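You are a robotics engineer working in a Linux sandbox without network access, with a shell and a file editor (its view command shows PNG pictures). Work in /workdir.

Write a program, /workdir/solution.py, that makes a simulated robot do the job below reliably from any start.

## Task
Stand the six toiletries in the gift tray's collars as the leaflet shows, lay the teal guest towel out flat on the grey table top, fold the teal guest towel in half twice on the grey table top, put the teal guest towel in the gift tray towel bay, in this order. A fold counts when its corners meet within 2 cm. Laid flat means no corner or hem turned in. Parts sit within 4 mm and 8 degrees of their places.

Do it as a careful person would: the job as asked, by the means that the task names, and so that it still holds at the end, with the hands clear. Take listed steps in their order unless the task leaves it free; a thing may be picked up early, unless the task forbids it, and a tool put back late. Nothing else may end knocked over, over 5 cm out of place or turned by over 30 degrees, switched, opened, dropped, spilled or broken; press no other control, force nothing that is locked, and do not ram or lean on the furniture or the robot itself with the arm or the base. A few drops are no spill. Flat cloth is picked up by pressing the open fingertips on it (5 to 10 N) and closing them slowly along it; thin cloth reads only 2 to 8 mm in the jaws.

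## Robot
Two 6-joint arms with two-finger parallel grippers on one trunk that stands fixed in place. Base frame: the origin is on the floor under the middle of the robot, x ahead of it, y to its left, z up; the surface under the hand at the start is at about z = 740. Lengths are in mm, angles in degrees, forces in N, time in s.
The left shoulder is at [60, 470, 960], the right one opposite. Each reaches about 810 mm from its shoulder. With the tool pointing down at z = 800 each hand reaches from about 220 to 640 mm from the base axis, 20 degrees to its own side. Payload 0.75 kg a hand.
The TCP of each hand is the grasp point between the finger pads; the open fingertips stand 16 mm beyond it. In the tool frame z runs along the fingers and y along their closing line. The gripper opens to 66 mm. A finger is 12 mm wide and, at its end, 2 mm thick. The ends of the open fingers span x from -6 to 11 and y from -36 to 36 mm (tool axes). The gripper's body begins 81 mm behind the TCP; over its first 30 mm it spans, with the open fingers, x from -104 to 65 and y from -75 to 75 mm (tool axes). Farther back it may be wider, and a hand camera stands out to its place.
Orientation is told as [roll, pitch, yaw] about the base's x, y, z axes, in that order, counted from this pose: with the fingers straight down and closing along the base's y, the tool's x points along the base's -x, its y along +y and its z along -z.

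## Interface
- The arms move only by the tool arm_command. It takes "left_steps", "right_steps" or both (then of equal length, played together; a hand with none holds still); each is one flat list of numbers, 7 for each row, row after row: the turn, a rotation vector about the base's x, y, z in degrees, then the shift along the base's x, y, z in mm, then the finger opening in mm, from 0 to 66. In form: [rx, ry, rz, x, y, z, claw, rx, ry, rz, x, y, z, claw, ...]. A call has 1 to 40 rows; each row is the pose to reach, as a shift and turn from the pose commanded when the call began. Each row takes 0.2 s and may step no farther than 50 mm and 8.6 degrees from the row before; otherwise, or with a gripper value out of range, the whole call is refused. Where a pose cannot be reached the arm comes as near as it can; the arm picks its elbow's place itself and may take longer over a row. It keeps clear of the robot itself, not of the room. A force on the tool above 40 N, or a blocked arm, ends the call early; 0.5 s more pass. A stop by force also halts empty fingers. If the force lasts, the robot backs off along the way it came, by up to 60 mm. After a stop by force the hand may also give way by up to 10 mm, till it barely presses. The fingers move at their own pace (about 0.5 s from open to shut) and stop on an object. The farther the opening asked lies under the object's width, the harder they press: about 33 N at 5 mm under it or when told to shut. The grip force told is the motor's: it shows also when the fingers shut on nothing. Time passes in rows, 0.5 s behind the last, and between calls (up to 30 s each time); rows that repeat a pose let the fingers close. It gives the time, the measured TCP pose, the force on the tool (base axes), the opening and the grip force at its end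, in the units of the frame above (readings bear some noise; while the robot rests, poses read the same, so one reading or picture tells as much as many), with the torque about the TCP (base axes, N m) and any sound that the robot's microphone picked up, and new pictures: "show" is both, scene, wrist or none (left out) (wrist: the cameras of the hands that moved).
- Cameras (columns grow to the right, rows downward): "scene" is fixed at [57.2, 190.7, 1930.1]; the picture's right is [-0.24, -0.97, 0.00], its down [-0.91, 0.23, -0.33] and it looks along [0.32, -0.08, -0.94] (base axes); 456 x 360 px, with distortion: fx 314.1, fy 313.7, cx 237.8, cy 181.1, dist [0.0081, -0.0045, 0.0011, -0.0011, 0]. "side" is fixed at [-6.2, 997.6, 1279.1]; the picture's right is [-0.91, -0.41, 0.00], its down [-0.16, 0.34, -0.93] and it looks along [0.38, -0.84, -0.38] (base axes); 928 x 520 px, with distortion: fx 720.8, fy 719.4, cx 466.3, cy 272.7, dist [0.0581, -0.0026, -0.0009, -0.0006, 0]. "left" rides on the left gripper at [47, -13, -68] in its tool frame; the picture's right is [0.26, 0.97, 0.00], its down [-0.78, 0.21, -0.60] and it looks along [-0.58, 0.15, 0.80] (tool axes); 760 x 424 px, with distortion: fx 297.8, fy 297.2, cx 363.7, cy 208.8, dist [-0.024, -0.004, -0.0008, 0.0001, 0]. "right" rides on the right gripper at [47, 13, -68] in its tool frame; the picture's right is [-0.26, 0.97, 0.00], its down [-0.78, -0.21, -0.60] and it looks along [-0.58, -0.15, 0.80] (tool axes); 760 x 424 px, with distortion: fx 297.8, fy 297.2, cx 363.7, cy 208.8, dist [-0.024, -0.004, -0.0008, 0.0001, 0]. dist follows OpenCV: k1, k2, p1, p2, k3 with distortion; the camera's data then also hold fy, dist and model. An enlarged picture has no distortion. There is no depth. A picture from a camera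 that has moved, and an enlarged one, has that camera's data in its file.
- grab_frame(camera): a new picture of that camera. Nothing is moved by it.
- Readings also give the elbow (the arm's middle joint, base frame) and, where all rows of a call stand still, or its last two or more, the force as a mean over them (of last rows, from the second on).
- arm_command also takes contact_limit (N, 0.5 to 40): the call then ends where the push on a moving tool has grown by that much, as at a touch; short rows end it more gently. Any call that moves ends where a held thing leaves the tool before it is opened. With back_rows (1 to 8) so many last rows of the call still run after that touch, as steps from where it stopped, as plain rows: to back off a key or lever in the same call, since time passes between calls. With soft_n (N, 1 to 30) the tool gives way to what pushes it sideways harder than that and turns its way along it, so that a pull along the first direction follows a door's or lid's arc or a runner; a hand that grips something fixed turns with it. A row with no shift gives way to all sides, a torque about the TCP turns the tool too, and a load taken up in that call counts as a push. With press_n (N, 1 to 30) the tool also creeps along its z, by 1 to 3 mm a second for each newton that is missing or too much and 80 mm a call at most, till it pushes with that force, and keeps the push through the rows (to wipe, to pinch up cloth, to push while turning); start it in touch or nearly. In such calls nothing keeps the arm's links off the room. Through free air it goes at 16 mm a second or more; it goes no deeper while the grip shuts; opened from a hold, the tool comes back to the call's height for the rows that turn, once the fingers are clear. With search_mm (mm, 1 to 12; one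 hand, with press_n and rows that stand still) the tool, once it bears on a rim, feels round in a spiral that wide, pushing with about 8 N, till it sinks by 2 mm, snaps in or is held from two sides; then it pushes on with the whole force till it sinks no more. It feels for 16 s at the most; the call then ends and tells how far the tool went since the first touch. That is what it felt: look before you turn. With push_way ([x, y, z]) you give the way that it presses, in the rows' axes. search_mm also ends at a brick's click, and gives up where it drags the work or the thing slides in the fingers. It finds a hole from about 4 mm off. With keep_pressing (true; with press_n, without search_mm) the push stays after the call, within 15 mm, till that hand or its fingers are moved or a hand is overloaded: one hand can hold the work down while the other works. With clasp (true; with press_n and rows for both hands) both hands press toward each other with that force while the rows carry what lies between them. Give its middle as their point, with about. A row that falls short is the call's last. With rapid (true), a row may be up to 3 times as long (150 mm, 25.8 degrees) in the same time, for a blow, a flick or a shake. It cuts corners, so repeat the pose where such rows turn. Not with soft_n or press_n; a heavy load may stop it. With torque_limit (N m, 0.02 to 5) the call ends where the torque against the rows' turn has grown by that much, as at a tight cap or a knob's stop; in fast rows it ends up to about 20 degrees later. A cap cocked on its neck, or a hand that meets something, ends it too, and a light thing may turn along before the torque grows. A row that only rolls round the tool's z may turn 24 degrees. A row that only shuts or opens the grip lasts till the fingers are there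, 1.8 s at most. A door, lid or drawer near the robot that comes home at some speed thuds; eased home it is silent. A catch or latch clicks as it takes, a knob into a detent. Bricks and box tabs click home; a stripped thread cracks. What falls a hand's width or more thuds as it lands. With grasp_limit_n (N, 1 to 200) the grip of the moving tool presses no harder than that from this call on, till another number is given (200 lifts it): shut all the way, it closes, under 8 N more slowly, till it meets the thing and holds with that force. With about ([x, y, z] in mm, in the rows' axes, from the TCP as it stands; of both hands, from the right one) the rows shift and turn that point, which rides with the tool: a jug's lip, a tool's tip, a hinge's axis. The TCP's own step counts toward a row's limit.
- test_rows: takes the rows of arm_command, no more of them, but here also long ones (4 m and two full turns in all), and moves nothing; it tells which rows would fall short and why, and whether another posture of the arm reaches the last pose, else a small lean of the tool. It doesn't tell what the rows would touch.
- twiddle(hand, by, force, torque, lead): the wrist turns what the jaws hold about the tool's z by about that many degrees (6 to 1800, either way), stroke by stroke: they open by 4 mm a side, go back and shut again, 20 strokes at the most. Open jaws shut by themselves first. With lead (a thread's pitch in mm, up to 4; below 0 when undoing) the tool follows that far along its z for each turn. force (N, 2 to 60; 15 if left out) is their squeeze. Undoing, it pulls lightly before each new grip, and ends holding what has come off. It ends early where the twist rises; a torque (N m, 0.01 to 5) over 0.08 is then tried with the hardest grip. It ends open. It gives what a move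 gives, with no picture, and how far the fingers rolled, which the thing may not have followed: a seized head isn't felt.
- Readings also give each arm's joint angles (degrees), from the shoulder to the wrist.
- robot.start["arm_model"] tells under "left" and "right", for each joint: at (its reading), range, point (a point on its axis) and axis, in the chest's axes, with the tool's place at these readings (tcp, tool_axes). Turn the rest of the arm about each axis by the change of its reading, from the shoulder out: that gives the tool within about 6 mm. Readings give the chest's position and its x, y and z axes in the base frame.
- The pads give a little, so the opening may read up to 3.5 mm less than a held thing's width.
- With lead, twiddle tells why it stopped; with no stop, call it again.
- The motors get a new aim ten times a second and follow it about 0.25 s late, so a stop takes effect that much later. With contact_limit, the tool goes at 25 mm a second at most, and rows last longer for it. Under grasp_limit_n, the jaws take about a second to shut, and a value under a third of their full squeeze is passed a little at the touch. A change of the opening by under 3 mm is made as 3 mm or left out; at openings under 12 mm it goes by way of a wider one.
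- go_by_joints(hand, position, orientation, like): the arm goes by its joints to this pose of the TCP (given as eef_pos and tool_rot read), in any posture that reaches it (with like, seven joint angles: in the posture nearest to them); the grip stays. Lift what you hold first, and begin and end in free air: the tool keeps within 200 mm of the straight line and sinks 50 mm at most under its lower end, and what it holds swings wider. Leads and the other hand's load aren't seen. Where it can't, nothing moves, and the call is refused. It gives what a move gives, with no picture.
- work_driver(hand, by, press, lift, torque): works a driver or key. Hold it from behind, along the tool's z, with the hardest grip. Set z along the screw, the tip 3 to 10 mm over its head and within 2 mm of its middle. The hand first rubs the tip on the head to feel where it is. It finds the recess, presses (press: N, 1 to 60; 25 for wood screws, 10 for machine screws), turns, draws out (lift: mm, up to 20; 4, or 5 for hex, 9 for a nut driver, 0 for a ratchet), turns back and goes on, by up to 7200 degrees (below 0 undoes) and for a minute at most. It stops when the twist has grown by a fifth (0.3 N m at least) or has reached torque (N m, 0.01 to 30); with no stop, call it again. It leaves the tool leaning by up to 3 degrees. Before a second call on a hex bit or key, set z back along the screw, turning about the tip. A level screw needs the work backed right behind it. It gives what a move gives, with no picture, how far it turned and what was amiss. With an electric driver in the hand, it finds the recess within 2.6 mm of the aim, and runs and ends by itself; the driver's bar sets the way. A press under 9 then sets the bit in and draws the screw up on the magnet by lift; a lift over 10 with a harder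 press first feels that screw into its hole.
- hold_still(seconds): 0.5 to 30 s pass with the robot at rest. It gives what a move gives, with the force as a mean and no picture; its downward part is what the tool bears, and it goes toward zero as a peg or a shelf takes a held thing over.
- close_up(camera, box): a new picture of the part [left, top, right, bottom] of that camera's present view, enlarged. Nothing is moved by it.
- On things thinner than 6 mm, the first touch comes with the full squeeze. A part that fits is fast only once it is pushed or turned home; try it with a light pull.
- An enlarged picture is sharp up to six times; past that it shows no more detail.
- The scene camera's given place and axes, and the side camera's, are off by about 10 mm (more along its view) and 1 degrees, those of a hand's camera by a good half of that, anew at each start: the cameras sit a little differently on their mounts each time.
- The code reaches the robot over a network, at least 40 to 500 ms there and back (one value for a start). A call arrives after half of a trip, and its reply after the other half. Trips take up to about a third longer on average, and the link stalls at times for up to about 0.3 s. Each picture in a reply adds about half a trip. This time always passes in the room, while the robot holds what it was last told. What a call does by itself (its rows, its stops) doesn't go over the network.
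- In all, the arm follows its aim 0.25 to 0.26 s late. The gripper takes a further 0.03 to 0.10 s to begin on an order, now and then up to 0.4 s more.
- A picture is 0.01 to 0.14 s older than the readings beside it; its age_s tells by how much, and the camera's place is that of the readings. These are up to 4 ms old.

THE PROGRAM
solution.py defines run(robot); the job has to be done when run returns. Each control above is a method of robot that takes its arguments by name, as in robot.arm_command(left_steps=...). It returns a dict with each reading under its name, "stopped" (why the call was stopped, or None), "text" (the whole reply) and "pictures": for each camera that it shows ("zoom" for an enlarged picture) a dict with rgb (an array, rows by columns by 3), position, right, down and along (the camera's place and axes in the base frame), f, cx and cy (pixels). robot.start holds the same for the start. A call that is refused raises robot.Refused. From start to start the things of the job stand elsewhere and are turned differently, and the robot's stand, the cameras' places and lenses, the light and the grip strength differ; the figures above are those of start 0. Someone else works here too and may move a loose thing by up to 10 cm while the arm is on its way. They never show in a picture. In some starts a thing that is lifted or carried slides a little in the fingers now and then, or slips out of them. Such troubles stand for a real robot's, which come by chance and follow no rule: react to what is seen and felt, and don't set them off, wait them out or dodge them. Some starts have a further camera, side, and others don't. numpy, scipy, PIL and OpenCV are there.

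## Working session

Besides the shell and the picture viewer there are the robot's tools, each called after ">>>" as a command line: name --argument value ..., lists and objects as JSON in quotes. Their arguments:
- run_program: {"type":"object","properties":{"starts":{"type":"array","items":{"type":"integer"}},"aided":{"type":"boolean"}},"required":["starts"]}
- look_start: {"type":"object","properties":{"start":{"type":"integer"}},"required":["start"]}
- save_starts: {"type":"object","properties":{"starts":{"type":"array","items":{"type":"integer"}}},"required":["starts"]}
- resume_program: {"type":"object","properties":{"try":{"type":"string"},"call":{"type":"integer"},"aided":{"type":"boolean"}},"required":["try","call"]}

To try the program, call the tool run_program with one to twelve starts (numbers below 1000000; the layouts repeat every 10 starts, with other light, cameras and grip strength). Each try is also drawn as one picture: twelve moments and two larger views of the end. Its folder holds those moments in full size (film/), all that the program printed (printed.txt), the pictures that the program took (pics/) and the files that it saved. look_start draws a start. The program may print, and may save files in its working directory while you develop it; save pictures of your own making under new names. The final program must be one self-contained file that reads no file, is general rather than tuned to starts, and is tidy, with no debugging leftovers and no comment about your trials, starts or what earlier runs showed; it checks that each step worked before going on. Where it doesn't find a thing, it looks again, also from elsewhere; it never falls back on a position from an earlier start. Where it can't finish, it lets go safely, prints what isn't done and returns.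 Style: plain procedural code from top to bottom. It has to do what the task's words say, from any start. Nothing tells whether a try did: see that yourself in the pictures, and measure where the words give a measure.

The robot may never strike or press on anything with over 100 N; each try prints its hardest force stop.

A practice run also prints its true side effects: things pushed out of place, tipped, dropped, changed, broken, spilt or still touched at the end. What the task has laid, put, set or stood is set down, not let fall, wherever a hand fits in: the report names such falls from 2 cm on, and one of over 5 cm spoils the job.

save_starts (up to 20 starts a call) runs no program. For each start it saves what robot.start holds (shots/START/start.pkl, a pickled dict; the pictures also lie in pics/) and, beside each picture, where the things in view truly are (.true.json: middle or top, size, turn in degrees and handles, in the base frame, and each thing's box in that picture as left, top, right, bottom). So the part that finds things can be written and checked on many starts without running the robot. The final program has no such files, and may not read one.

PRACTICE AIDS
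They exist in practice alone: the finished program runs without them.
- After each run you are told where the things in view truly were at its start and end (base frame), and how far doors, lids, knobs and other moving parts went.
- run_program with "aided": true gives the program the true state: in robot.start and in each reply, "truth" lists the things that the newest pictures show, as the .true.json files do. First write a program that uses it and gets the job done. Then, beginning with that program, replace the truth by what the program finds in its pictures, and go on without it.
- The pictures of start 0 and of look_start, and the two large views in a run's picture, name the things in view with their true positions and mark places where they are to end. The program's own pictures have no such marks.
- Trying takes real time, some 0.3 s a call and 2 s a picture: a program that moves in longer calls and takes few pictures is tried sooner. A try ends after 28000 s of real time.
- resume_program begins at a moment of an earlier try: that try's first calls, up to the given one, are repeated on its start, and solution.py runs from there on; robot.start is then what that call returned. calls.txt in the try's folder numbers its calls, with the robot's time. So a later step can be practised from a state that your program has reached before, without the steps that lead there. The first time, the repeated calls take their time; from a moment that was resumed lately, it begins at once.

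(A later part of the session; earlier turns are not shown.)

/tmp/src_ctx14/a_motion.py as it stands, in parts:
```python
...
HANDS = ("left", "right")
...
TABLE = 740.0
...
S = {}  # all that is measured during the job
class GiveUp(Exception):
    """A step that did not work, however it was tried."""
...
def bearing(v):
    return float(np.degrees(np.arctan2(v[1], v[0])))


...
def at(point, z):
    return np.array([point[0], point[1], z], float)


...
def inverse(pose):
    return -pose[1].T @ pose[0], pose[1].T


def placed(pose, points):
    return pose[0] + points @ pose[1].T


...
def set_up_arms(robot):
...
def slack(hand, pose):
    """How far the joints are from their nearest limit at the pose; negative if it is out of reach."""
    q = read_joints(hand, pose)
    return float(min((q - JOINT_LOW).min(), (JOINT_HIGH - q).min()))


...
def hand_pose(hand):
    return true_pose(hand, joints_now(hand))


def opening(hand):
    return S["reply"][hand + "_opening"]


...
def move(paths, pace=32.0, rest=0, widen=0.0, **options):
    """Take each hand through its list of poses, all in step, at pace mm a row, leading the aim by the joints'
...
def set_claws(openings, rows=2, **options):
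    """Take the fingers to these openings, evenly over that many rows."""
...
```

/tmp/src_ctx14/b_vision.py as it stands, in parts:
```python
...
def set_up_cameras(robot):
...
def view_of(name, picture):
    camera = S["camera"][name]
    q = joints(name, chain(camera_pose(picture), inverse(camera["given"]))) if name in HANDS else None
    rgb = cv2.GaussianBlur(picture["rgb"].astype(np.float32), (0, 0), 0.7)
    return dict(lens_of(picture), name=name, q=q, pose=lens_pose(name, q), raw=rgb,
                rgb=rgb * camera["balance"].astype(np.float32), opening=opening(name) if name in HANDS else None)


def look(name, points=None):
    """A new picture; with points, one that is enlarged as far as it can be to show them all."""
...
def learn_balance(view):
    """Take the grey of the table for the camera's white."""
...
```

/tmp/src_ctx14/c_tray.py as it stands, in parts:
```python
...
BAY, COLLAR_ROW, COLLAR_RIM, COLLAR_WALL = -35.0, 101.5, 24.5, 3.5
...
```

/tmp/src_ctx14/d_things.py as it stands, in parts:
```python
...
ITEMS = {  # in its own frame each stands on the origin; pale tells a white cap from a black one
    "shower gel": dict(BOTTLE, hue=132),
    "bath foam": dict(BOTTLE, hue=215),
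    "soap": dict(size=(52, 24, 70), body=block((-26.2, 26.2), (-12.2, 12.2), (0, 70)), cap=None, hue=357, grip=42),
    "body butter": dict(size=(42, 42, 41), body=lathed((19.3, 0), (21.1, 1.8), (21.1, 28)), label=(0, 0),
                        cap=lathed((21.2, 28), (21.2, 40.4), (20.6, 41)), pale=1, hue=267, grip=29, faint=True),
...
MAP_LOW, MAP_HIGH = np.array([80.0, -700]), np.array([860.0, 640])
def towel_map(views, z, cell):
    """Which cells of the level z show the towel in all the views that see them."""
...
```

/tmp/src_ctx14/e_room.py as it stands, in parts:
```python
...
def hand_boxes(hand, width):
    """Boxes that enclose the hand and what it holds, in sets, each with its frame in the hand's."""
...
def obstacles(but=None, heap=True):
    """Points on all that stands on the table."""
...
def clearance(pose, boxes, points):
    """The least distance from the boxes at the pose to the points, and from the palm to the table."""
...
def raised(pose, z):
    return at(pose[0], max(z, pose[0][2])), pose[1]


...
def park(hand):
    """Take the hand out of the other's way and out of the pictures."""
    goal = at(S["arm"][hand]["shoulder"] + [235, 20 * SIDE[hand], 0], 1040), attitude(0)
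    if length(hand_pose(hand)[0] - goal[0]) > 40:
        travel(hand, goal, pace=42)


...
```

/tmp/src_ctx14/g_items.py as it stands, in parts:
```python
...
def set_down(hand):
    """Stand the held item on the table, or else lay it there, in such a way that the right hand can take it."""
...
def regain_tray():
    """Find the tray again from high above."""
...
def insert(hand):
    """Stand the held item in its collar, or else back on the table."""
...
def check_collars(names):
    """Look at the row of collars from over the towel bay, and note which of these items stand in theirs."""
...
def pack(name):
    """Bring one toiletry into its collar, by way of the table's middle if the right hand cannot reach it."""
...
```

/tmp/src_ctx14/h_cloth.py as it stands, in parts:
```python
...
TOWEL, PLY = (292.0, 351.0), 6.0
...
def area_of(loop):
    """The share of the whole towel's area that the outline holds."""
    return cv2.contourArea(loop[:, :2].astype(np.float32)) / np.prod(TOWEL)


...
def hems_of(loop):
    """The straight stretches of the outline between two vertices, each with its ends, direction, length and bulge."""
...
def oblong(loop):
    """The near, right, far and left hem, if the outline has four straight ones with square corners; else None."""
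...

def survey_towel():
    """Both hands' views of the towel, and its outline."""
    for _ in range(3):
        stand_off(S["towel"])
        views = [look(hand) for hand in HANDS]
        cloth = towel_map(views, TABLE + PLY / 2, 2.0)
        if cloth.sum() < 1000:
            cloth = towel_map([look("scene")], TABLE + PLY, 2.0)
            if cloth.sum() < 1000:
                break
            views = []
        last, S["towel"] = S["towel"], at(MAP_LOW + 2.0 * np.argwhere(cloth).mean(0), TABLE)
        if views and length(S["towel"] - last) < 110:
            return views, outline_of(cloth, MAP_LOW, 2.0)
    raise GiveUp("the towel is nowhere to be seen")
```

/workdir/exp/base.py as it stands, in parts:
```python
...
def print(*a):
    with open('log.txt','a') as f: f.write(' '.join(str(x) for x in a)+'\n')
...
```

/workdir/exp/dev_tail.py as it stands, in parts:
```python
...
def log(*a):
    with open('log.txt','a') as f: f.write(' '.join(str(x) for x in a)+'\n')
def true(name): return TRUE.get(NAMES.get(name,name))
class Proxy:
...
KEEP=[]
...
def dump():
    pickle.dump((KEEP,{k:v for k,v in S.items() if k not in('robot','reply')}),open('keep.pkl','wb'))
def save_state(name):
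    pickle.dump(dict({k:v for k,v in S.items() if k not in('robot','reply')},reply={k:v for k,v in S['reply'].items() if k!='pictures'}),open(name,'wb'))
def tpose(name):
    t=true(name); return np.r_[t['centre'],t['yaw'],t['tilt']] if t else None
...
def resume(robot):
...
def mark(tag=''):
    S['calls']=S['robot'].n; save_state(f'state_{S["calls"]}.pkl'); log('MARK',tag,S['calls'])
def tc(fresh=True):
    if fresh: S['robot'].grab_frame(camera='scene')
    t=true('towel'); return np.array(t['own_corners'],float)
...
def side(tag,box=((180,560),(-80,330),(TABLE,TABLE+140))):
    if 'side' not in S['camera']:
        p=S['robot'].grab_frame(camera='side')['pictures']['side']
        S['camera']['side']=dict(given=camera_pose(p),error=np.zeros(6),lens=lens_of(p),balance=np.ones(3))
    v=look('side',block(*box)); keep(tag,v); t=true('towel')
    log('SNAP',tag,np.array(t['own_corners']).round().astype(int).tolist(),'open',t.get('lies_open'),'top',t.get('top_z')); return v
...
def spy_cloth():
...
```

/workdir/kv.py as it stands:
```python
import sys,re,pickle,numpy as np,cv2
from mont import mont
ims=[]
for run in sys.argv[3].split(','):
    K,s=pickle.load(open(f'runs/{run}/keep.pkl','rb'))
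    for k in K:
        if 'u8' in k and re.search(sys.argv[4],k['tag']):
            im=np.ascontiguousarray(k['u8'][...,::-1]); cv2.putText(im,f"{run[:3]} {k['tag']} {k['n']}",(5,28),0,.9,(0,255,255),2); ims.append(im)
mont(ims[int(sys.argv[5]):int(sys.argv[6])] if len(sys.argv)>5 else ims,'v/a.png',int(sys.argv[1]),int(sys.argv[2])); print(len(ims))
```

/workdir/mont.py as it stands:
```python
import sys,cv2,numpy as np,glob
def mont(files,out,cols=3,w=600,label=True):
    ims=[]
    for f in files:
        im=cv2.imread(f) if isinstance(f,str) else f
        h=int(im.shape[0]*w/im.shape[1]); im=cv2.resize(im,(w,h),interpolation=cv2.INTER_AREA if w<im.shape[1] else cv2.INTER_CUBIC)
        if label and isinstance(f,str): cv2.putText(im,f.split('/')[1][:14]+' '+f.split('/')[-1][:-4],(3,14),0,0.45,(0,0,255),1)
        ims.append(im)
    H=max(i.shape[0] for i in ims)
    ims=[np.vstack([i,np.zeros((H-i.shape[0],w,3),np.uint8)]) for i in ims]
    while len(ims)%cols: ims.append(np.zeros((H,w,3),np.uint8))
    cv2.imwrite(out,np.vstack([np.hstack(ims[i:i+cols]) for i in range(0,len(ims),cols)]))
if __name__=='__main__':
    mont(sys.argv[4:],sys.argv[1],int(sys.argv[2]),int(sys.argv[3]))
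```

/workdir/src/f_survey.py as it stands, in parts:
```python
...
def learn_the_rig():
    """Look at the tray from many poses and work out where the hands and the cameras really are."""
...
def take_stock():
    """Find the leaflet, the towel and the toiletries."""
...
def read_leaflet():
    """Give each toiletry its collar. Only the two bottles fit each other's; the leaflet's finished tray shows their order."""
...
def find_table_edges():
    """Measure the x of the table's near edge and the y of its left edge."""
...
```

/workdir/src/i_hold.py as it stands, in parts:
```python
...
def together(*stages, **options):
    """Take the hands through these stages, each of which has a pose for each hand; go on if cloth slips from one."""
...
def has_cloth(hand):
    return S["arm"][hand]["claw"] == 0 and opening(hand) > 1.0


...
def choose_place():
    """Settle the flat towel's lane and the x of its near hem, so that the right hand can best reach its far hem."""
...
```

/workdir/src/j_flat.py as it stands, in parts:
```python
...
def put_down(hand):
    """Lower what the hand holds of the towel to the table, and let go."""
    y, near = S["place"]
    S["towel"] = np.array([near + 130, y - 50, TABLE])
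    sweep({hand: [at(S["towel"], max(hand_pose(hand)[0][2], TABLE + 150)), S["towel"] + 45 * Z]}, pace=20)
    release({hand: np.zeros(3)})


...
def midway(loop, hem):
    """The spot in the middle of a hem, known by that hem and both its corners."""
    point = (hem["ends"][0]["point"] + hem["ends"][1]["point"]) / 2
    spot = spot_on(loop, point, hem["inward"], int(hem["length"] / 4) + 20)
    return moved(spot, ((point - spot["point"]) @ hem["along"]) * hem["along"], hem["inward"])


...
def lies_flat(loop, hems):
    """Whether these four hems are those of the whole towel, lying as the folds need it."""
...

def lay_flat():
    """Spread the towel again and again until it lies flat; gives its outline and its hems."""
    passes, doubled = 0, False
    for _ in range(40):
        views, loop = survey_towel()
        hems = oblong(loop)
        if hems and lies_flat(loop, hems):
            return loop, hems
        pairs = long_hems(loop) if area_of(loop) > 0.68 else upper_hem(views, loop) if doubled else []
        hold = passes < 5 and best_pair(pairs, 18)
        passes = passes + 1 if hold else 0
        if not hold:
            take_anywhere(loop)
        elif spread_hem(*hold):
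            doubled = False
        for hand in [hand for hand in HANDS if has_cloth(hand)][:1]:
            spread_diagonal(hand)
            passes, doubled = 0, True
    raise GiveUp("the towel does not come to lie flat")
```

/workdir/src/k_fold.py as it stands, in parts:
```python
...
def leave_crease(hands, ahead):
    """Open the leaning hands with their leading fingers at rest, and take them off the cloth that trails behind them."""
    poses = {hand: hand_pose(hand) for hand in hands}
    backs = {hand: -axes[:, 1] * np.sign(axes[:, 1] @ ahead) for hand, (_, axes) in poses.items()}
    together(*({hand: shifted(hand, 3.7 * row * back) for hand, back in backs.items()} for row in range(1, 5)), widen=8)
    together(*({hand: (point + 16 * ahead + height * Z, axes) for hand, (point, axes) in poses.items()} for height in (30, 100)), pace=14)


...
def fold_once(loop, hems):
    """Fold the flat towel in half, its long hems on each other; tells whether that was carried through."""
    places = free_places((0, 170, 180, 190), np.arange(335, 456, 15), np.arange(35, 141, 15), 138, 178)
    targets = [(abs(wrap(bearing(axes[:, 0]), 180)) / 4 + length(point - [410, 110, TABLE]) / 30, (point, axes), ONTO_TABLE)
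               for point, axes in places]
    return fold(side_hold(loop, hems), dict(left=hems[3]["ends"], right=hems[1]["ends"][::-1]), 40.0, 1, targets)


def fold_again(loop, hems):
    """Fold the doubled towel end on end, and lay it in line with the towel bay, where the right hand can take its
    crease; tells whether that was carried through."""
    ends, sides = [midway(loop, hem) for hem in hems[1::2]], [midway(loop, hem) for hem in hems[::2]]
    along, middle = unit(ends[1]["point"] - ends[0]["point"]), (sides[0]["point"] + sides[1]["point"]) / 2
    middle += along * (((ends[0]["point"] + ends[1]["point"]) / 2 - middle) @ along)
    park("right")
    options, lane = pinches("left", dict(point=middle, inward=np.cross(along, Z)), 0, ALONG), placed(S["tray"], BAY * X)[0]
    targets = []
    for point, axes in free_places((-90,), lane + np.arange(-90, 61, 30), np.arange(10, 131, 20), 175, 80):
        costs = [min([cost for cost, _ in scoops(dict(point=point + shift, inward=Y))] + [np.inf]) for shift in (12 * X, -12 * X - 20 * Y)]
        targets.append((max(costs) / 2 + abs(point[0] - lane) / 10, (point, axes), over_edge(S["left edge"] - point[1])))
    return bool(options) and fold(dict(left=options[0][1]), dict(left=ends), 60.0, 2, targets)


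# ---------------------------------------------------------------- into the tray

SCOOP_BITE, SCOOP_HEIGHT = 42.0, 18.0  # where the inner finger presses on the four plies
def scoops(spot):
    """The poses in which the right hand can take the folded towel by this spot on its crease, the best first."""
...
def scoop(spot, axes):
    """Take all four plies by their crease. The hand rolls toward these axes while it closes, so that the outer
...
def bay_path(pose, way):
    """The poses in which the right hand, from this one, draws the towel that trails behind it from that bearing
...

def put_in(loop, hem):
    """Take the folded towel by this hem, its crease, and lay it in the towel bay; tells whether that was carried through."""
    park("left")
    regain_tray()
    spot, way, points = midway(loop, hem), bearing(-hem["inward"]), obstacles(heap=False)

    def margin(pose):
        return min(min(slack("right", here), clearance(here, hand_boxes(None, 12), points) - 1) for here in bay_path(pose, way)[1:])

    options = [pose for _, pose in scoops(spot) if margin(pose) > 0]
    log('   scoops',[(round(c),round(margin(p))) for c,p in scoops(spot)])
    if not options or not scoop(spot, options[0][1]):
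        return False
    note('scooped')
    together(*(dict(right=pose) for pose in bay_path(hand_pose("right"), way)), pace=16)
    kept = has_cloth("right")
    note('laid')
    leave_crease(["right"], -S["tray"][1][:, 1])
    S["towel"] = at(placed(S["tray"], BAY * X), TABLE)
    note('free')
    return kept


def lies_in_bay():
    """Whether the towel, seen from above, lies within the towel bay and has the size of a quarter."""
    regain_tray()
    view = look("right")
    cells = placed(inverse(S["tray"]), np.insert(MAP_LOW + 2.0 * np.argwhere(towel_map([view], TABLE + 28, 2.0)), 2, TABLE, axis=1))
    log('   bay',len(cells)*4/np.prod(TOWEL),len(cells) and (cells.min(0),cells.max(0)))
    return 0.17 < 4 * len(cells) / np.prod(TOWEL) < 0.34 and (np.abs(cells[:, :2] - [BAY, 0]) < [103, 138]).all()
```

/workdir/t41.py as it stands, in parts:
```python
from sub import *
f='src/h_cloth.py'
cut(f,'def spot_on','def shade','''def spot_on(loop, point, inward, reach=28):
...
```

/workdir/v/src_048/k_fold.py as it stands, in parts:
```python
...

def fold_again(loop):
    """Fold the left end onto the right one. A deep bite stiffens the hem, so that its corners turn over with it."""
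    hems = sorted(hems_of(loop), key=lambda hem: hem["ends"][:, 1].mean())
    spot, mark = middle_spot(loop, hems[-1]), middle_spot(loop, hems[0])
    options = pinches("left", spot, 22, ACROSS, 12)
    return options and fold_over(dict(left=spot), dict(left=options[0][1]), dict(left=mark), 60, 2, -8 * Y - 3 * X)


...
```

```bash
cd /workdir; python3 - <<'E'
import re
s=open('src/k_fold.py').read()
s=''.join(l for l in s.splitlines(True) if not re.match(r"\s+(note|log)\(",l))
s=s.replace('''def fold_again(loop, hems):''','''def fold_again(loop):''').replace('''tells whether that was carried through."""
    ends, sides =''','''tells whether that was carried through."""
    hems = oblong(loop)
    ends, sides =''')
a=s.index('def put_in'); b=s.index('def lies_in_bay')
s=s[:a]+'''def put_in(loop):
    """Take the folded towel by its crease and draw it into the towel bay; tells whether it was taken."""
    park("left")
    regain_tray()
    hem, points = max(hems_of(loop), key=lambda hem: hem["inward"][1]), obstacles(heap=False)
    spot, way = midway(loop, hem), bearing(-hem["inward"])
    options = [pose for _, pose in scoops(spot) if all(
        slack("right", here) > 0 and clearance(here, hand_boxes(None, 12), points) > 1 for here in bay_path(pose, way)[1:])]
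    if not options or not scoop(spot, options[0][1]):
        return False
    together(*(dict(right=pose) for pose in bay_path(hand_pose("right"), way)), pace=16)
    leave_crease(["right"], -S["tray"][1][:, 1])
    S["towel"] = at(placed(S["tray"], BAY * X), TABLE)
    return True


def lies_in_bay():
    """Whether the towel, seen from above, lies within the towel bay and has a quarter of its size."""
    regain_tray()
    cells = MAP_LOW + 2.0 * np.argwhere(towel_map([look("right")], TABLE + 28, 2.0))
    cells = placed(inverse(S["tray"]), np.insert(cells, 2, TABLE, axis=1))
    return 0.17 < 4 * len(cells) / np.prod(TOWEL) < 0.34 and (np.abs(cells[:, :2] - [BAY, 0]) < [103, 138]).all()
'''
s=s.replace('''# ---------------------------------------------------------------- into the tray
''','''def lies_folded(loop, folds):
    """Whether the outline is that of the towel after so many folds, with no ply standing out."""
    excess = np.sort(cv2.minAreaRect(loop[:, :2].astype(np.float32))[1]) - [TOWEL[0] / 2, TOWEL[1] / folds]
    return (-22 < excess).all() and (excess < 24).all() and bool(oblong(loop) if folds == 1 else hems_of(loop))


# ---------------------------------------------------------------- into the tray
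''')
open('src/k_fold.py','w').write(s)
s=open('src/h_cloth.py').read()
s=s.replace('''def survey_towel():
    """Both hands' views of the towel, and its outline."""''','''def survey_towel(plies=1):
    """Both hands' views of the towel, which lies in that many plies, and its outline."""''').replace('towel_map(views, TABLE + PLY / 2, 2.0)','towel_map(views, TABLE + PLY * plies / 2, 2.0)')
open('src/h_cloth.py','w').write(s)
s=open('src/j_flat.py').read()
s=s.replace('''def lay_flat():
    """Spread the towel again and again until it lies flat; gives''','''def lay_flat(least):
    """Spread the towel, at least that often, until it lies flat; gives''').replace('for _ in range(40):','for attempt in range(40):').replace('if hems and lies_flat(loop, hems):','if attempt >= least and hems and lies_flat(loop, hems):')
open('src/j_flat.py','w').write(s)
E
cat > src/l_run.py <<'E'


# ---------------------------------------------------------------- the job

TOWEL_STEPS = ["lay the towel out flat", "fold the towel in half", "fold the towel in half again", "put the towel in its bay"]


def empty_hands():
    """Set down whatever either hand still holds."""
    for hand in HANDS:
        if hand in S["held"]:
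            set_down(hand)
        elif has_cloth(hand):
            put_down(hand)


def pack_towel():
    """Take the towel through its steps, checking its outline before each. A step that leaves it as it was is
    tried again; one that spoils it, or that keeps failing, leads back to laying it flat."""
    S.update(towel=at(S["heap"].mean(0), TABLE) if len(S["heap"]) else np.array([400, 0, TABLE]), heap=np.empty((0, 3)))
    find_table_edges()
    park("left")
    choose_place()
    failures = 0
    for _ in range(40):
        if S["towel steps"] < 2:
            S["towel steps"] = 0
            loop, hems = lay_flat(least=int(failures > 1))
            S["towel steps"] = 1
            worked = fold_once(loop, hems)
        else:
            folds = S["towel steps"] - 1
            loop = survey_towel(2 * folds)[1]
            if failures > 2 or not lies_folded(loop, folds):
                S["towel steps"], failures = 0, 0
                continue
            worked = fold_again(loop) if folds == 1 else put_in(loop) and lies_in_bay()
        empty_hands()
        S["towel steps"] += bool(worked)
        failures = 0 if worked else failures + 1
        if S["towel steps"] == len(TOWEL_STEPS):
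            return
    raise GiveUp("the towel does not come to lie folded in its bay")


def stand_clear():
    """End with both hands empty, open and out of the way."""
    try:
        empty_hands()
        set_claws({hand: 66 for hand in HANDS})
        for hand in HANDS:
            park(hand)
    except (GiveUp, S["robot"].Refused):
        move({hand: [raised(hand_pose(hand), TABLE + 200)] for hand in HANDS if hand not in S["held"]})


def run(robot):
    S.clear()
    S.update({"leaflet": None, "item": {}, "heap": np.empty((0, 3)), "collar": {name: name for name in ITEMS},
              "packed": [], "ruled out": [], "failed poses": [], "misses": [],
              "towel steps": 0, "laid": 0.0, "dice": np.random.default_rng(0)})
    set_up_arms(robot)
    set_up_cameras(robot)
    learn_balance(view_of("scene", robot.start["pictures"]["scene"]))
    try:
        learn_the_rig()
        take_stock()
        read_leaflet()
        for name in ITEMS:
            pack(name)
        pack_towel()
        for name in ITEMS:
            check_collars([name])
    except (GiveUp, robot.Refused) as trouble:
        print("Stopped:", trouble)
    stand_clear()
    undone = ["stand the %s in its collar" % name for name in ITEMS if name not in S["packed"]] + TOWEL_STEPS[S["towel steps"]:]
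    print("Not done: " + "; ".join(undone) if undone else "All done.")
E
cat > exp/f1.py <<'E'
import re
LIMIT=4200
class Late(Exception): pass
def elapsed(): return time.time()-S['robot'].t0
def CC(): return tc(False)[S['order']]
def spread():
    C=tc(False)[:,:2]; return round(float(np.linalg.norm(C[:,None]-C,axis=2).max()),1)
def plies(tag):
    C=CC(); o=np.argsort(C[:,2]); log('RES'+tag,'spread',spread(),'up',(C[o]-at(C.mean(0),TABLE)).round().astype(int).tolist(),o.tolist(),[(h[0],hand_pose(h)[0].round().tolist(),opening(h)) for h in HANDS if hand_pose(h)[0][2]<TABLE+230])
def wrapf(name,after=None,before=None):
    G=globals(); f=G[name]
    def w(*a,**k):
        if before: before(*a,**k)
        r=f(*a,**k)
        if after: after(r,*a,**k)
        return r
    G[name]=w
def caller(n=3): return sys._getframe(n).f_code.co_name
PICS=[False]
def pict(tag,hand):
    if PICS[0]:
        p=hand_pose(hand)[0]; side(tag,((p[0]-110,p[0]+110),(p[1]-50,min(p[1]+190,820)),(TABLE-20,p[2]+30)))
    else: tc()
def spy_all():
    spy_cloth()
    def late(*a,**k):
        if elapsed()>LIMIT: raise Late()
    wrapf('survey_towel',before=late); wrapf('pick',before=late)
    def rig(r):
        log('tray',S['tray'][0],tpose('tray'))
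        for h in HANDS: log(h,S['arm'][h]['offsets'],S['camera'][h]['error'])
    wrapf('learn_the_rig',rig); wrapf('read_leaflet',lambda r:log('COLLAR',S['collar'],S['robot'].n))
    wrapf('pack',before=lambda n:(log('=====',n),mark()))
    wrapf('check_collars',lambda r,names:log('CHECK',names,[n in S['packed'] for n in names]))
    wrapf('find_table_edges',lambda r:log('EDGES',S['near edge'],S['left edge'],'tray',S['tray'][0],tpose('tray')))
    def flat(r,**k):
        C=tc(False); order=S['order']=[np.linalg.norm(C-h['ends'][0]['point'],axis=1).argmin() for h in r[1]]
        log('RES0',S['robot'].n,round(elapsed()),true('towel').get('lies_open'),C[order].round().astype(int).tolist()); dump()
    wrapf('lay_flat',flat,lambda **k:log('===== flatten',k))
    for n in ('fold_once','fold_again','put_in','lies_in_bay','take_crease','scoop'): wrapf(n,lambda r,*a,n=n:log('RESULT',n,r,S['robot'].n,round(elapsed())))
    def folded(r,loop,folds):
        ex=np.sort(cv2.minAreaRect(loop[:,:2].astype(np.float32))[1])-[146,351/folds]; C=CC()[:,:2]; KEEP[-1].update(tag='F%d'%folds,order=S['order'])
        log('FOLDED',folds,r,ex,round(area_of(loop)*2*folds,2),bool(oblong(loop)))
        if folds==1: log('RES1 far-near',C[3]-C[0],C[2]-C[1],'z',CC()[:,2].round())
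        else: plies('2')
        dump()
    wrapf('lies_folded',folded)
    wrapf('drape',before=lambda t,paths:log('   plan',t[0],bearing(t[1][:,0]),[[round(np.degrees(np.arcsin(abs(q[1][2,1])))) for q in p[5:]] for p in paths.values()]))
    def gathered(r,s,p):
        who=caller(2); log('   GATHER',who,p,r,[(h[0],opening(h)) for h in s])
        if who=='take_crease':
            C=CC(); log('   pinch-mid',[(h[0],(hand_pose(h)[0]-(C.mean(0) if len(s)==1 else C[[0,3] if h=='left' else [1,2]].mean(0)))[:2]) for h in s])
        if who=='scoop': pict('scooped','right'); plies('scooped')
    wrapf('gather',gathered)
    def leaving(hands,ahead):
        if len(hands)==1: pict('laid',list(hands)[0]); plies('laid')
    wrapf('leave_crease',before=leaving)
    def bay(r):
        plies('3'); tt=true('tray'); log('BAY',r,placed(inverse(S['tray']),CC()).round().tolist(),placed(inverse(S['tray']),np.array(true('towel')['centre'])),S['tray'][0],tpose('tray')); mark()
    wrapf('lies_in_bay',bay)
    G=globals(); tg=together
    def together_(*st,**k):
        if caller(2)=='drape' and len(st[0])==1 and len(st)>5:
            pict('hang','left'); plies('hang')
            if PICS[0]:
                for a,b in ((0,2),(2,4),(4,6)): tg(*st[a:b],**k); pict('s%d'%b,'left'); plies('s%d'%b)
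                st=st[6:]
        tg(*st,**k)
    G['together']=together_
real_run=run
def run(robot):
    robot=Proxy(robot); spy_all()
    try: real_run(robot)
    except Late: log('LATE')
    except Exception: log(traceback.format_exc()); print('failed')
    log('END',robot.n,round(elapsed())); dump(); save_state('state.pkl')
E
cat > exp/r1.py <<'E'
def run(robot):
    robot=Proxy(robot); resume(robot); spy_all(); PICS[0]=True
    S['towel steps']=0; S['heap']=np.array([S['towel']])
    try:
        pack_towel()
        for name in ITEMS: check_collars([name])
        stand_clear()
    except Exception: log(traceback.format_exc()); print('failed')
    log('END',robot.n); dump(); save_state('state.pkl')
E
python3 mk.py exp/f1.py exp/r1.py; cat > chk.py <<'E'
import ast,glob,builtins,re,collections
src=''.join(open(f).read() for f in sorted(glob.glob('src/[a-z]_*.py'))); t=ast.parse(src)
top=[]
for n in t.body:
    if isinstance(n,(ast.FunctionDef,ast.ClassDef)): top.append(n.name)
    elif isinstance(n,ast.Assign): top+=[x.id for tt in n.targets for x in ast.walk(tt) if isinstance(x,ast.Name)]
    elif isinstance(n,(ast.Import,ast.ImportFrom)): top+=[a.asname or a.name for a in n.names]
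print('dups',[k for k,v in collections.Counter(top).items() if v>1])
loads=collections.Counter(x.id for x in ast.walk(t) if isinstance(x,ast.Name) and isinstance(x.ctx,ast.Load))
print('unused',[k for k in top if not loads[k]])
for f in t.body:
    if isinstance(f,ast.FunctionDef):
        loc={x.id for x in ast.walk(f) if isinstance(x,ast.Name) and not isinstance(x.ctx,ast.Load)}|{x.arg for x in ast.walk(f) if isinstance(x,ast.arg)}|{x.name for x in ast.walk(f) if isinstance(x,(ast.FunctionDef,ast.ExceptHandler))}
        ld={x.id for x in ast.walk(f) if isinstance(x,ast.Name) and isinstance(x.ctx,ast.Load)}
        u=ld-loc-set(top)-set(dir(builtins))
        if u: print('undefined',f.name,u)
        un=loc-ld-{'_',f.name}
        if un: print('unused local',f.name,un)
print('long',[i+1 for i,l in enumerate(src.splitlines()) if len(l)>135])
E
python3 chk.py
```

```text
2650 lines
dups []
unused []
unused local touch_cloth {None}
unused local stand_clear {None}
long [2201, 2209, 2284]
```

>>> resume_program --try "052_start11" --call 404 --aided true

```text
start 11: the program ran to its end; ended at 821 s after 109 calls; force stops 1, the hardest at 40 N; side effects: none; picture: runs/070_start11/film.png
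truly, at the start (base frame, mm): small shower gel bottle middle [383.0, 390.0, 783.0], turned 75.0 degrees; small bath foam bottle middle [301.0, 250.0, 783.0], turned -65.0 degrees; rose soap carton middle [551.0, 297.0, 775.0], turned 161.0 degrees; body butter jar middle [328.0, 551.0, 760.0], turned -42.0 degrees; lip balm stick middle [395.0, 243.0, 773.0], turned -49.0 degrees; bath oil vial middle [421.0, 338.0, 772.0], turned -77.0 degrees; teal guest towel middle [494.0, 59.0, 763.0], its own corners [[453.0, 135.0, 743.0], [442.0, 30.0, 743.0], [499.0, -85.0, 743.0], [501.0, 133.0, 751.0]], 22% lying open; grey table top top [578.0, 50.0, 740.0], turned 90.0 degrees; gift tray towel bay top [378.0, -260.0, 746.0], turned 90.0 degrees; gift tray middle [413.0, -260.0, 755.0], turned -90.0 degrees; gift set leaflet middle [715.0, -3.0, 873.0], turned -100.0 degrees
truly, at the end (base frame, mm): small shower gel bottle middle [515.0, -148.0, 789.0], turned 121.0 degrees; small bath foam bottle middle [515.0, -188.0, 789.0], turned 10.0 degrees; rose soap carton middle [516.0, -242.0, 781.0], turned 90.0 degrees; body butter jar middle [515.0, -301.0, 766.0], turned -133.0 degrees; lip balm stick middle [516.0, -344.0, 779.0], turned -47.0 degrees; bath oil vial middle [515.0, -375.0, 778.0], turned -62.0 degrees; teal guest towel middle [364.0, -269.0, 758.0], its own corners [[441.0, -191.0, 766.0], [431.0, -174.0, 758.0], [427.0, -176.0, 753.0], [433.0, -193.0, 749.0]], 28% lying open; grey table top top [578.0, 50.0, 740.0], turned 90.0 degrees; gift tray towel bay top [378.0, -260.0, 746.0], turned 90.0 degrees; gift tray middle [413.0, -260.0, 755.0], turned -90.0 degrees
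```

```bash
cd /workdir; grep -E "RES|EDGES|FOLDED|BAY|CHECK|pinch-mid|GATHER|plan|Error|short|Trace|END" runs/070_start11/log.txt | sed 's/np.float[0-9]*//g' | cut -c1-260; python3 kv.py 3 600 070_start11 'hang|s\d|laid|scooped'
```

```text
EDGES 211.49301319905499 748.0 tray [ 409.5 -261.6  740.4] [ 413. -260.  755.  -90.    0.]
RES0 416 24 0.99 [[237, 315, 745], [218, -32, 745], [508, -51, 743], [530, 304, 744]]
   GATHER w 7 True [('l', 3.1), ('r', 4.0)]
RESULT take_crease True 430 60
   plan [410. 125. 740.] 180.0 [[68, 68, 68, 52, 44], [68, 68, 68, 60, 44]]
RESULT fold_once True 435 132
FOLDED 1 True [ 6.4 11.7] 1.03 True
RES1 far-near [2. 3.] [4. 6.] z [743. 743. 749. 749.]
   GATHER w 10 True [('l', 9.2)]
RESULT take_crease True 452 189
   plan [374.5  50.  740. ] -90.0 [[1, 1, 21, 43, 59, 59, 51, 51, 51, 43, 13]]
REShang spread 39.1 up [[0, -2, 36], [-1, -8, 36], [2, 24, 40], [0, -15, 56]] [0, 1, 3, 2] [('l', [376.0, 793.0, 946.0], 8.7)]
RESs2 spread 41.1 up [[-4, -8, -109], [2, -2, -108], [2, 25, -103], [0, -16, -90]] [1, 0, 3, 2] [('l', [376.0, 795.0, 801.0], 8.7)]
RESs4 spread 26.4 up [[-6, -3, -98], [-2, 1, -93], [-1, -11, -85], [10, 13, -80]] [1, 0, 2, 3] [('l', [372.0, 699.0, 775.0], 8.5)]
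RESs6 spread 20.2 up [[1, -14, 3], [-6, 4, 5], [-2, 6, 10], [8, 2, 17]] [2, 1, 0, 3] [('l', [376.0, 530.0, 769.0], 8.2)]
RESlaid spread 20.4 up [[2, -13, 3], [-6, 4, 5], [-2, 7, 10], [8, 3, 17]] [2, 1, 0, 3] [('l', [379.0, 59.0, 752.0], 8.5)]
RESULT fold_again True 467 317
FOLDED 2 True [ 7.8 16.4] 1.07 True
RES2 spread 19.4 up [[2, -13, 3], [-6, 4, 5], [-2, 6, 10], [8, 3, 17]] [2, 1, 0, 3] []
   GATHER w 8 True [('r', 8.2)]
RESULT scoop True 486 372
RESlaid spread 21.3 up [[0, -8, 9], [-6, 8, 13], [-2, 10, 18], [8, -8, 26]] [2, 1, 0, 3] [('r', [362.0, -328.0, 758.0], 7.9)]
RESULT put_in True 490 423
RESULT lies_in_bay True 493 428
RES3 spread 20.5 up [[0, -10, 9], [-6, 8, 13], [-2, 10, 18], [8, -8, 26]] [2, 1, 0, 3] []
BAY True [[22.0, 87.0, 19.0], [18.0, 85.0, 14.0], [24.0, 68.0, 10.0], [31.0, 70.0, 27.0]] [-45.9  -7.7  17.5] [ 409.4 -261.   739.5] [ 413. -260.  755.  -90.    0.]
CHECK ['shower gel'] [True]
CHECK ['bath foam'] [True]
CHECK ['soap'] [True]
CHECK ['body butter'] [True]
CHECK ['lip balm'] [True]
CHECK ['bath oil'] [True]
END 513
6
```

View /workdir/v/a.png

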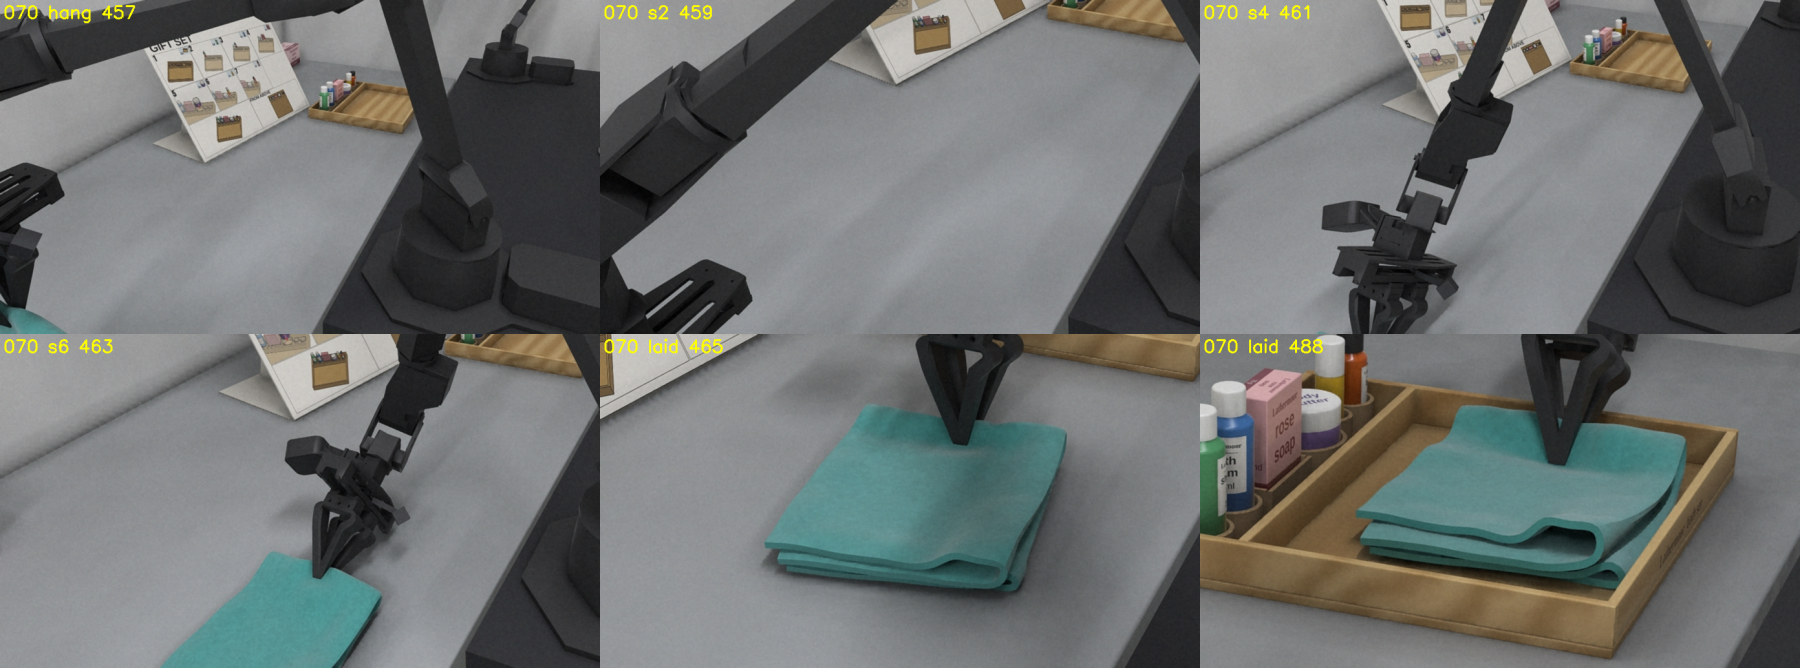

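```bash
cd /workdir; sed -n '/RESULT fold_once/,$p' runs/070_start11/log.txt | sed 's/np.float[0-9]*//g' | grep -E "^#|sight" | cut -c1-230 | head -64; cat runs/070_start11/printed.txt
```

```text
#436 t=695 real=133 move<stand_off<survey_towel<survey_ l n=1 [398.3 282.2 880.5] F=[ 0.5  0.1 -6.9] o=65.8 g=0.1 r n=1 [390.6 -35.  880.5] F=[-0.3 -1.  -6.4] o=65.7 g=0.1    
#437 t=697 real=135 move<travel<stand_off l n=8 [ 334.4  413.9 1128.1] F=[-7.   0.2 -6.4] o=65.8 g=0.0    
#438 t=699 real=137 move<travel<stand_off r n=8 [ 337.4 -163.6 1134.4] F=[-8.7 -6.6 -7.2] o=65.7 g=0.0    
#439 grab_frame left look<look_<survey_towel<survey_<w
#440 grab_frame right look<look_<survey_towel<survey_<w
#441 t=704 real=143 move<travel<park r n=15 [ 288.9 -489.9 1047.3] F=[ 6.6 -0.7  4.2] o=65.7 g=0.0    
#442 t=708 real=148 move<travel<take_crease l n=15 [454.5  31.2 776.1] F=[-13.6  15.   -2. ] o=59.8 g=0.1    
#443 grab_frame left look<look_<sight_vertex<sight_vertex_<take_crease
   sight left [472.7 -58.3 740. ] -> [472.9 -69.4 740. ] true [538. -61. 743.]
#444 t=710 real=152 move<together<together_<take_crease l n=7 [470.4 232.7 783. ] F=[11.9 -7.3 -4.5] o=59.8 g=0.0    
#445 grab_frame left look<look_<sight_vertex<sight_vertex_<take_crease
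   sight left [471.1 302.  740. ] -> [468.2 302.1 740. ] true [547. 297. 743.]
#446 t=712 real=155 move<together<together_<take_crease l n=4 [468.8 114.6 780.6] F=[-11.2  12.    2.5] o=59.8 g=0.1    
#447 t=713 real=156 move<together<together_<come_down l n=1 [473.6 117.6 771.9] F=[-13.2  10.4   2.1] o=59.8 g=0.1    
#448 t=714 real=157 move<settle<come_down<take_crease l n=1 [469.8 115.9 766.8] F=[ 12.1 -10.5  -4.6] o=59.8 g=0.1    
#449 t=715 real=159 move<together<together_<come_down l n=3 [469.5 116.5 751.9] F=[-4.3  2.7  3.5] o=59.8 g=0.0    
#450 t=717 real=164 press<come_down<take_crease<w l n=5 [472.2 114.6 743.5] F=[-4.4  4.2 12.9] o=59.5 g=0.0 {'press_n': 10, 'push_way': [0, 0, -1]}   
#451 t=721 real=184 press<gather<w<take_crease l n=10 [475.8 112.9 743.2] F=[-4.9  4.8 12.8] o=9.2 g=29.6 {'press_n': 10, 'push_way': [0, 0, -1]}   
#452 t=722 real=189 set_claws<gather<w<take_crease l n=2 [475.8 112.9 743.2] F=[-5.6  4.2 13.7] o=9.2 g=29.6    
#453 t=724 real=195 move<together<together_<fold l n=4 [468.8 118.9 765.7] F=[ 4.3 -5.4 -5.3] o=8.7 g=27.9    
#454 t=732 real=222 move<together<together_<drape l n=40 [389.5 697.7 947.9] F=[-9.3 -6.  -2.9] o=8.7 g=27.8    
#455 t=735 real=231 move<together<together_<drape l n=11 [376.  793.3 945.6] F=[-8.6 -8.8 -3. ] o=8.7 g=27.8    
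#456 grab_frame side side<pict<together_<drape<w
#457 close_up side look<look_<side<pict<together_
#458 t=739 real=244 move<together<together_<drape l n=10 [376.4 795.1 801.4] F=[0.2 1.2 3.4] o=8.7 g=28.3    
#459 close_up side look<look_<side<pict<together_
#460 t=742 real=255 move<together<together_<drape l n=10 [371.7 699.5 775.1] F=[2.3 2.4 3.1] o=8.5 g=27.3    
#461 close_up side look<look_<side<pict<together_
#462 t=745 real=270 move<together<together_<drape l n=12 [376.2 530.2 769.3] F=[-6.2  3.8  3.1] o=8.2 g=26.4    
#463 close_up side look<look_<side<pict<together_
#464 t=753 real=304 move<together<together_<drape l n=33 [379.   59.3 752.3] F=[  7.7 -11.4   2.2] o=8.5 g=28.2    
#465 close_up side look<look_<side<pict<leaving
#466 t=754 real=312 move<together<together_<leave_crease l n=4 [373.4  70.2 749.3] F=[  9.5 -15.7  -4.7] o=32.1 g=0.1    
#467 t=757 real=317 move<together<together_<leave_crease l n=9 [380.2  40.3 850.1] F=[-1.4  1.4 -4.6] o=32.2 g=0.1    
#468 t=758 real=318 move<stand_off<survey_towel<survey_ l n=1 [381.4  39.1 885.6] F=[-5.5  8.4 -4.8] o=66.0 g=0.0 r n=1 [ 286.9 -491.3 1046.9] F=[ 1.4 -1.1  0. ] o=65.7 g=0.1    
#469 t=762 real=321 move<travel<stand_off l n=16 [ 314.6  414.4 1139.7] F=[-2.9  0.3 -6.2] o=66.0 g=0.1    
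#470 t=766 real=324 move<travel<stand_off r n=15 [ 317.9 -161.2 1123.8] F=[-7.3 -7.7 -7.6] o=65.7 g=0.2    
#471 grab_frame left look<look_<survey_towel<survey_<w
#472 grab_frame right look<look_<survey_towel<survey_<w
#473 t=770 real=329 move<travel<park l n=15 [ 295.9  490.4 1036.5] F=[1.2 0.1 4.6] o=66.0 g=0.1    
#474 t=773 real=331 move<travel<regain_tray r n=10 [ 299.4 -287.2 1068.3] F=[7.3 6.5 4.8] o=65.7 g=0.0    
#475 grab_frame right look<look_<regain_tray<put_in<w
#476 t=776 real=335 move<travel<touch_cloth r n=11 [358.1  57.9 803.5] F=[ -9.3 -14.3   1.3] o=65.7 g=0.1    
#477 grab_frame right look<look_<sight_vertex<sight_vertex_<touch_cloth
   sight right [379.  56. 740.] -> [380.6  58.  740. ] true [434. 228. 743.]
#478 t=778 real=338 move<together<together_<come_down r n=2 [382.6  72.2 783.6] F=[-12.9 -18.3   2.4] o=61.6 g=0.1    
#479 t=779 real=338 move<settle<come_down<touch_cloth r n=1 [380.   70.8 777.7] F=[13.6 19.6 -4.1] o=61.6 g=0.1    
#480 t=780 real=339 move<settle<come_down<touch_cloth r n=1 [379.4  70.4 784.5] F=[13.7 18.  -4.1] o=61.6 g=0.1    
#481 t=782 real=341 move<together<together_<come_down r n=6 [379.5  72.7 759. ] F=[-11.9 -16.9   2.7] o=61.6 g=0.1    
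#482 t=783 real=345 press<come_down<touch_cloth<scoop r n=5 [379.9  73.4 751.1] F=[-12.3 -17.9  11.8] o=62.1 g=1.2 {'press_n': 8, 'push_way': [0, 0, -1]}   
#483 grab_frame right look<look_<sight_vertex<sight_vertex_<touch_cloth
   sight right [380.6  58.  740. ] -> [384.2  59.1 740. ] true [434. 228. 743.]
#484 t=786 real=356 move<scoop<w r n=9 [385.8  85.6 751. ] F=[ -8.3 -11.2   3.3] o=28.3 g=0.7 {'press_n': 8, 'push_way': [0, 0, -1]} stopped in row 8 (right hand): the force on the tool passed its limit at 40 N (the readings are f
#485 t=789 real=368 press<gather<w<scoop r n=10 [393.  102.8 751.2] F=[ -9.6 -14.5  11.4] o=8.2 g=31.6 {'press_n': 8, 'push_way': [0, 0, -1]}   
#486 t=790 real=372 set_claws<gather<w<scoop r n=2 [393.  102.9 751.2] F=[ -8.5 -13.4  11.6] o=8.2 g=31.9    
#487 t=798 real=408 move<together<together_<put_in r n=37 [ 362.3 -328.5  757.9] F=[1.7 2.2 5.2] o=7.9 g=30.7    
#488 close_up side look<look_<side<pict<leaving
#489 t=800 real=417 move<together<together_<leave_crease r n=4 [ 364.9 -317.1  764.6] F=[ 1.6 -1.3 -6.1] o=32.4 g=0.1    
#490 t=802 real=423 move<together<together_<leave_crease r n=8 [ 361.5 -344.5  856.7] F=[-1.3 -0.2 -6. ] o=32.4 g=0.2    
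#491 t=804 real=425 move<travel<regain_tray r n=8 [ 301.1 -283.9 1061.4] F=[-6.5 -6.5 -6. ] o=32.4 g=0.0    
#492 grab_frame right look<look_<regain_tray<lies_in_bay<w
#493 grab_frame right look<look_<lies_in_bay<w<w
#494 t=808 real=431 move<travel<check_collars r n=10 [ 458.8 -154.   871.9] F=[-9.5 -9.4 -0.4] o=32.4 g=0.0    
#495 grab_frame right look<look_<check_collars<w
```

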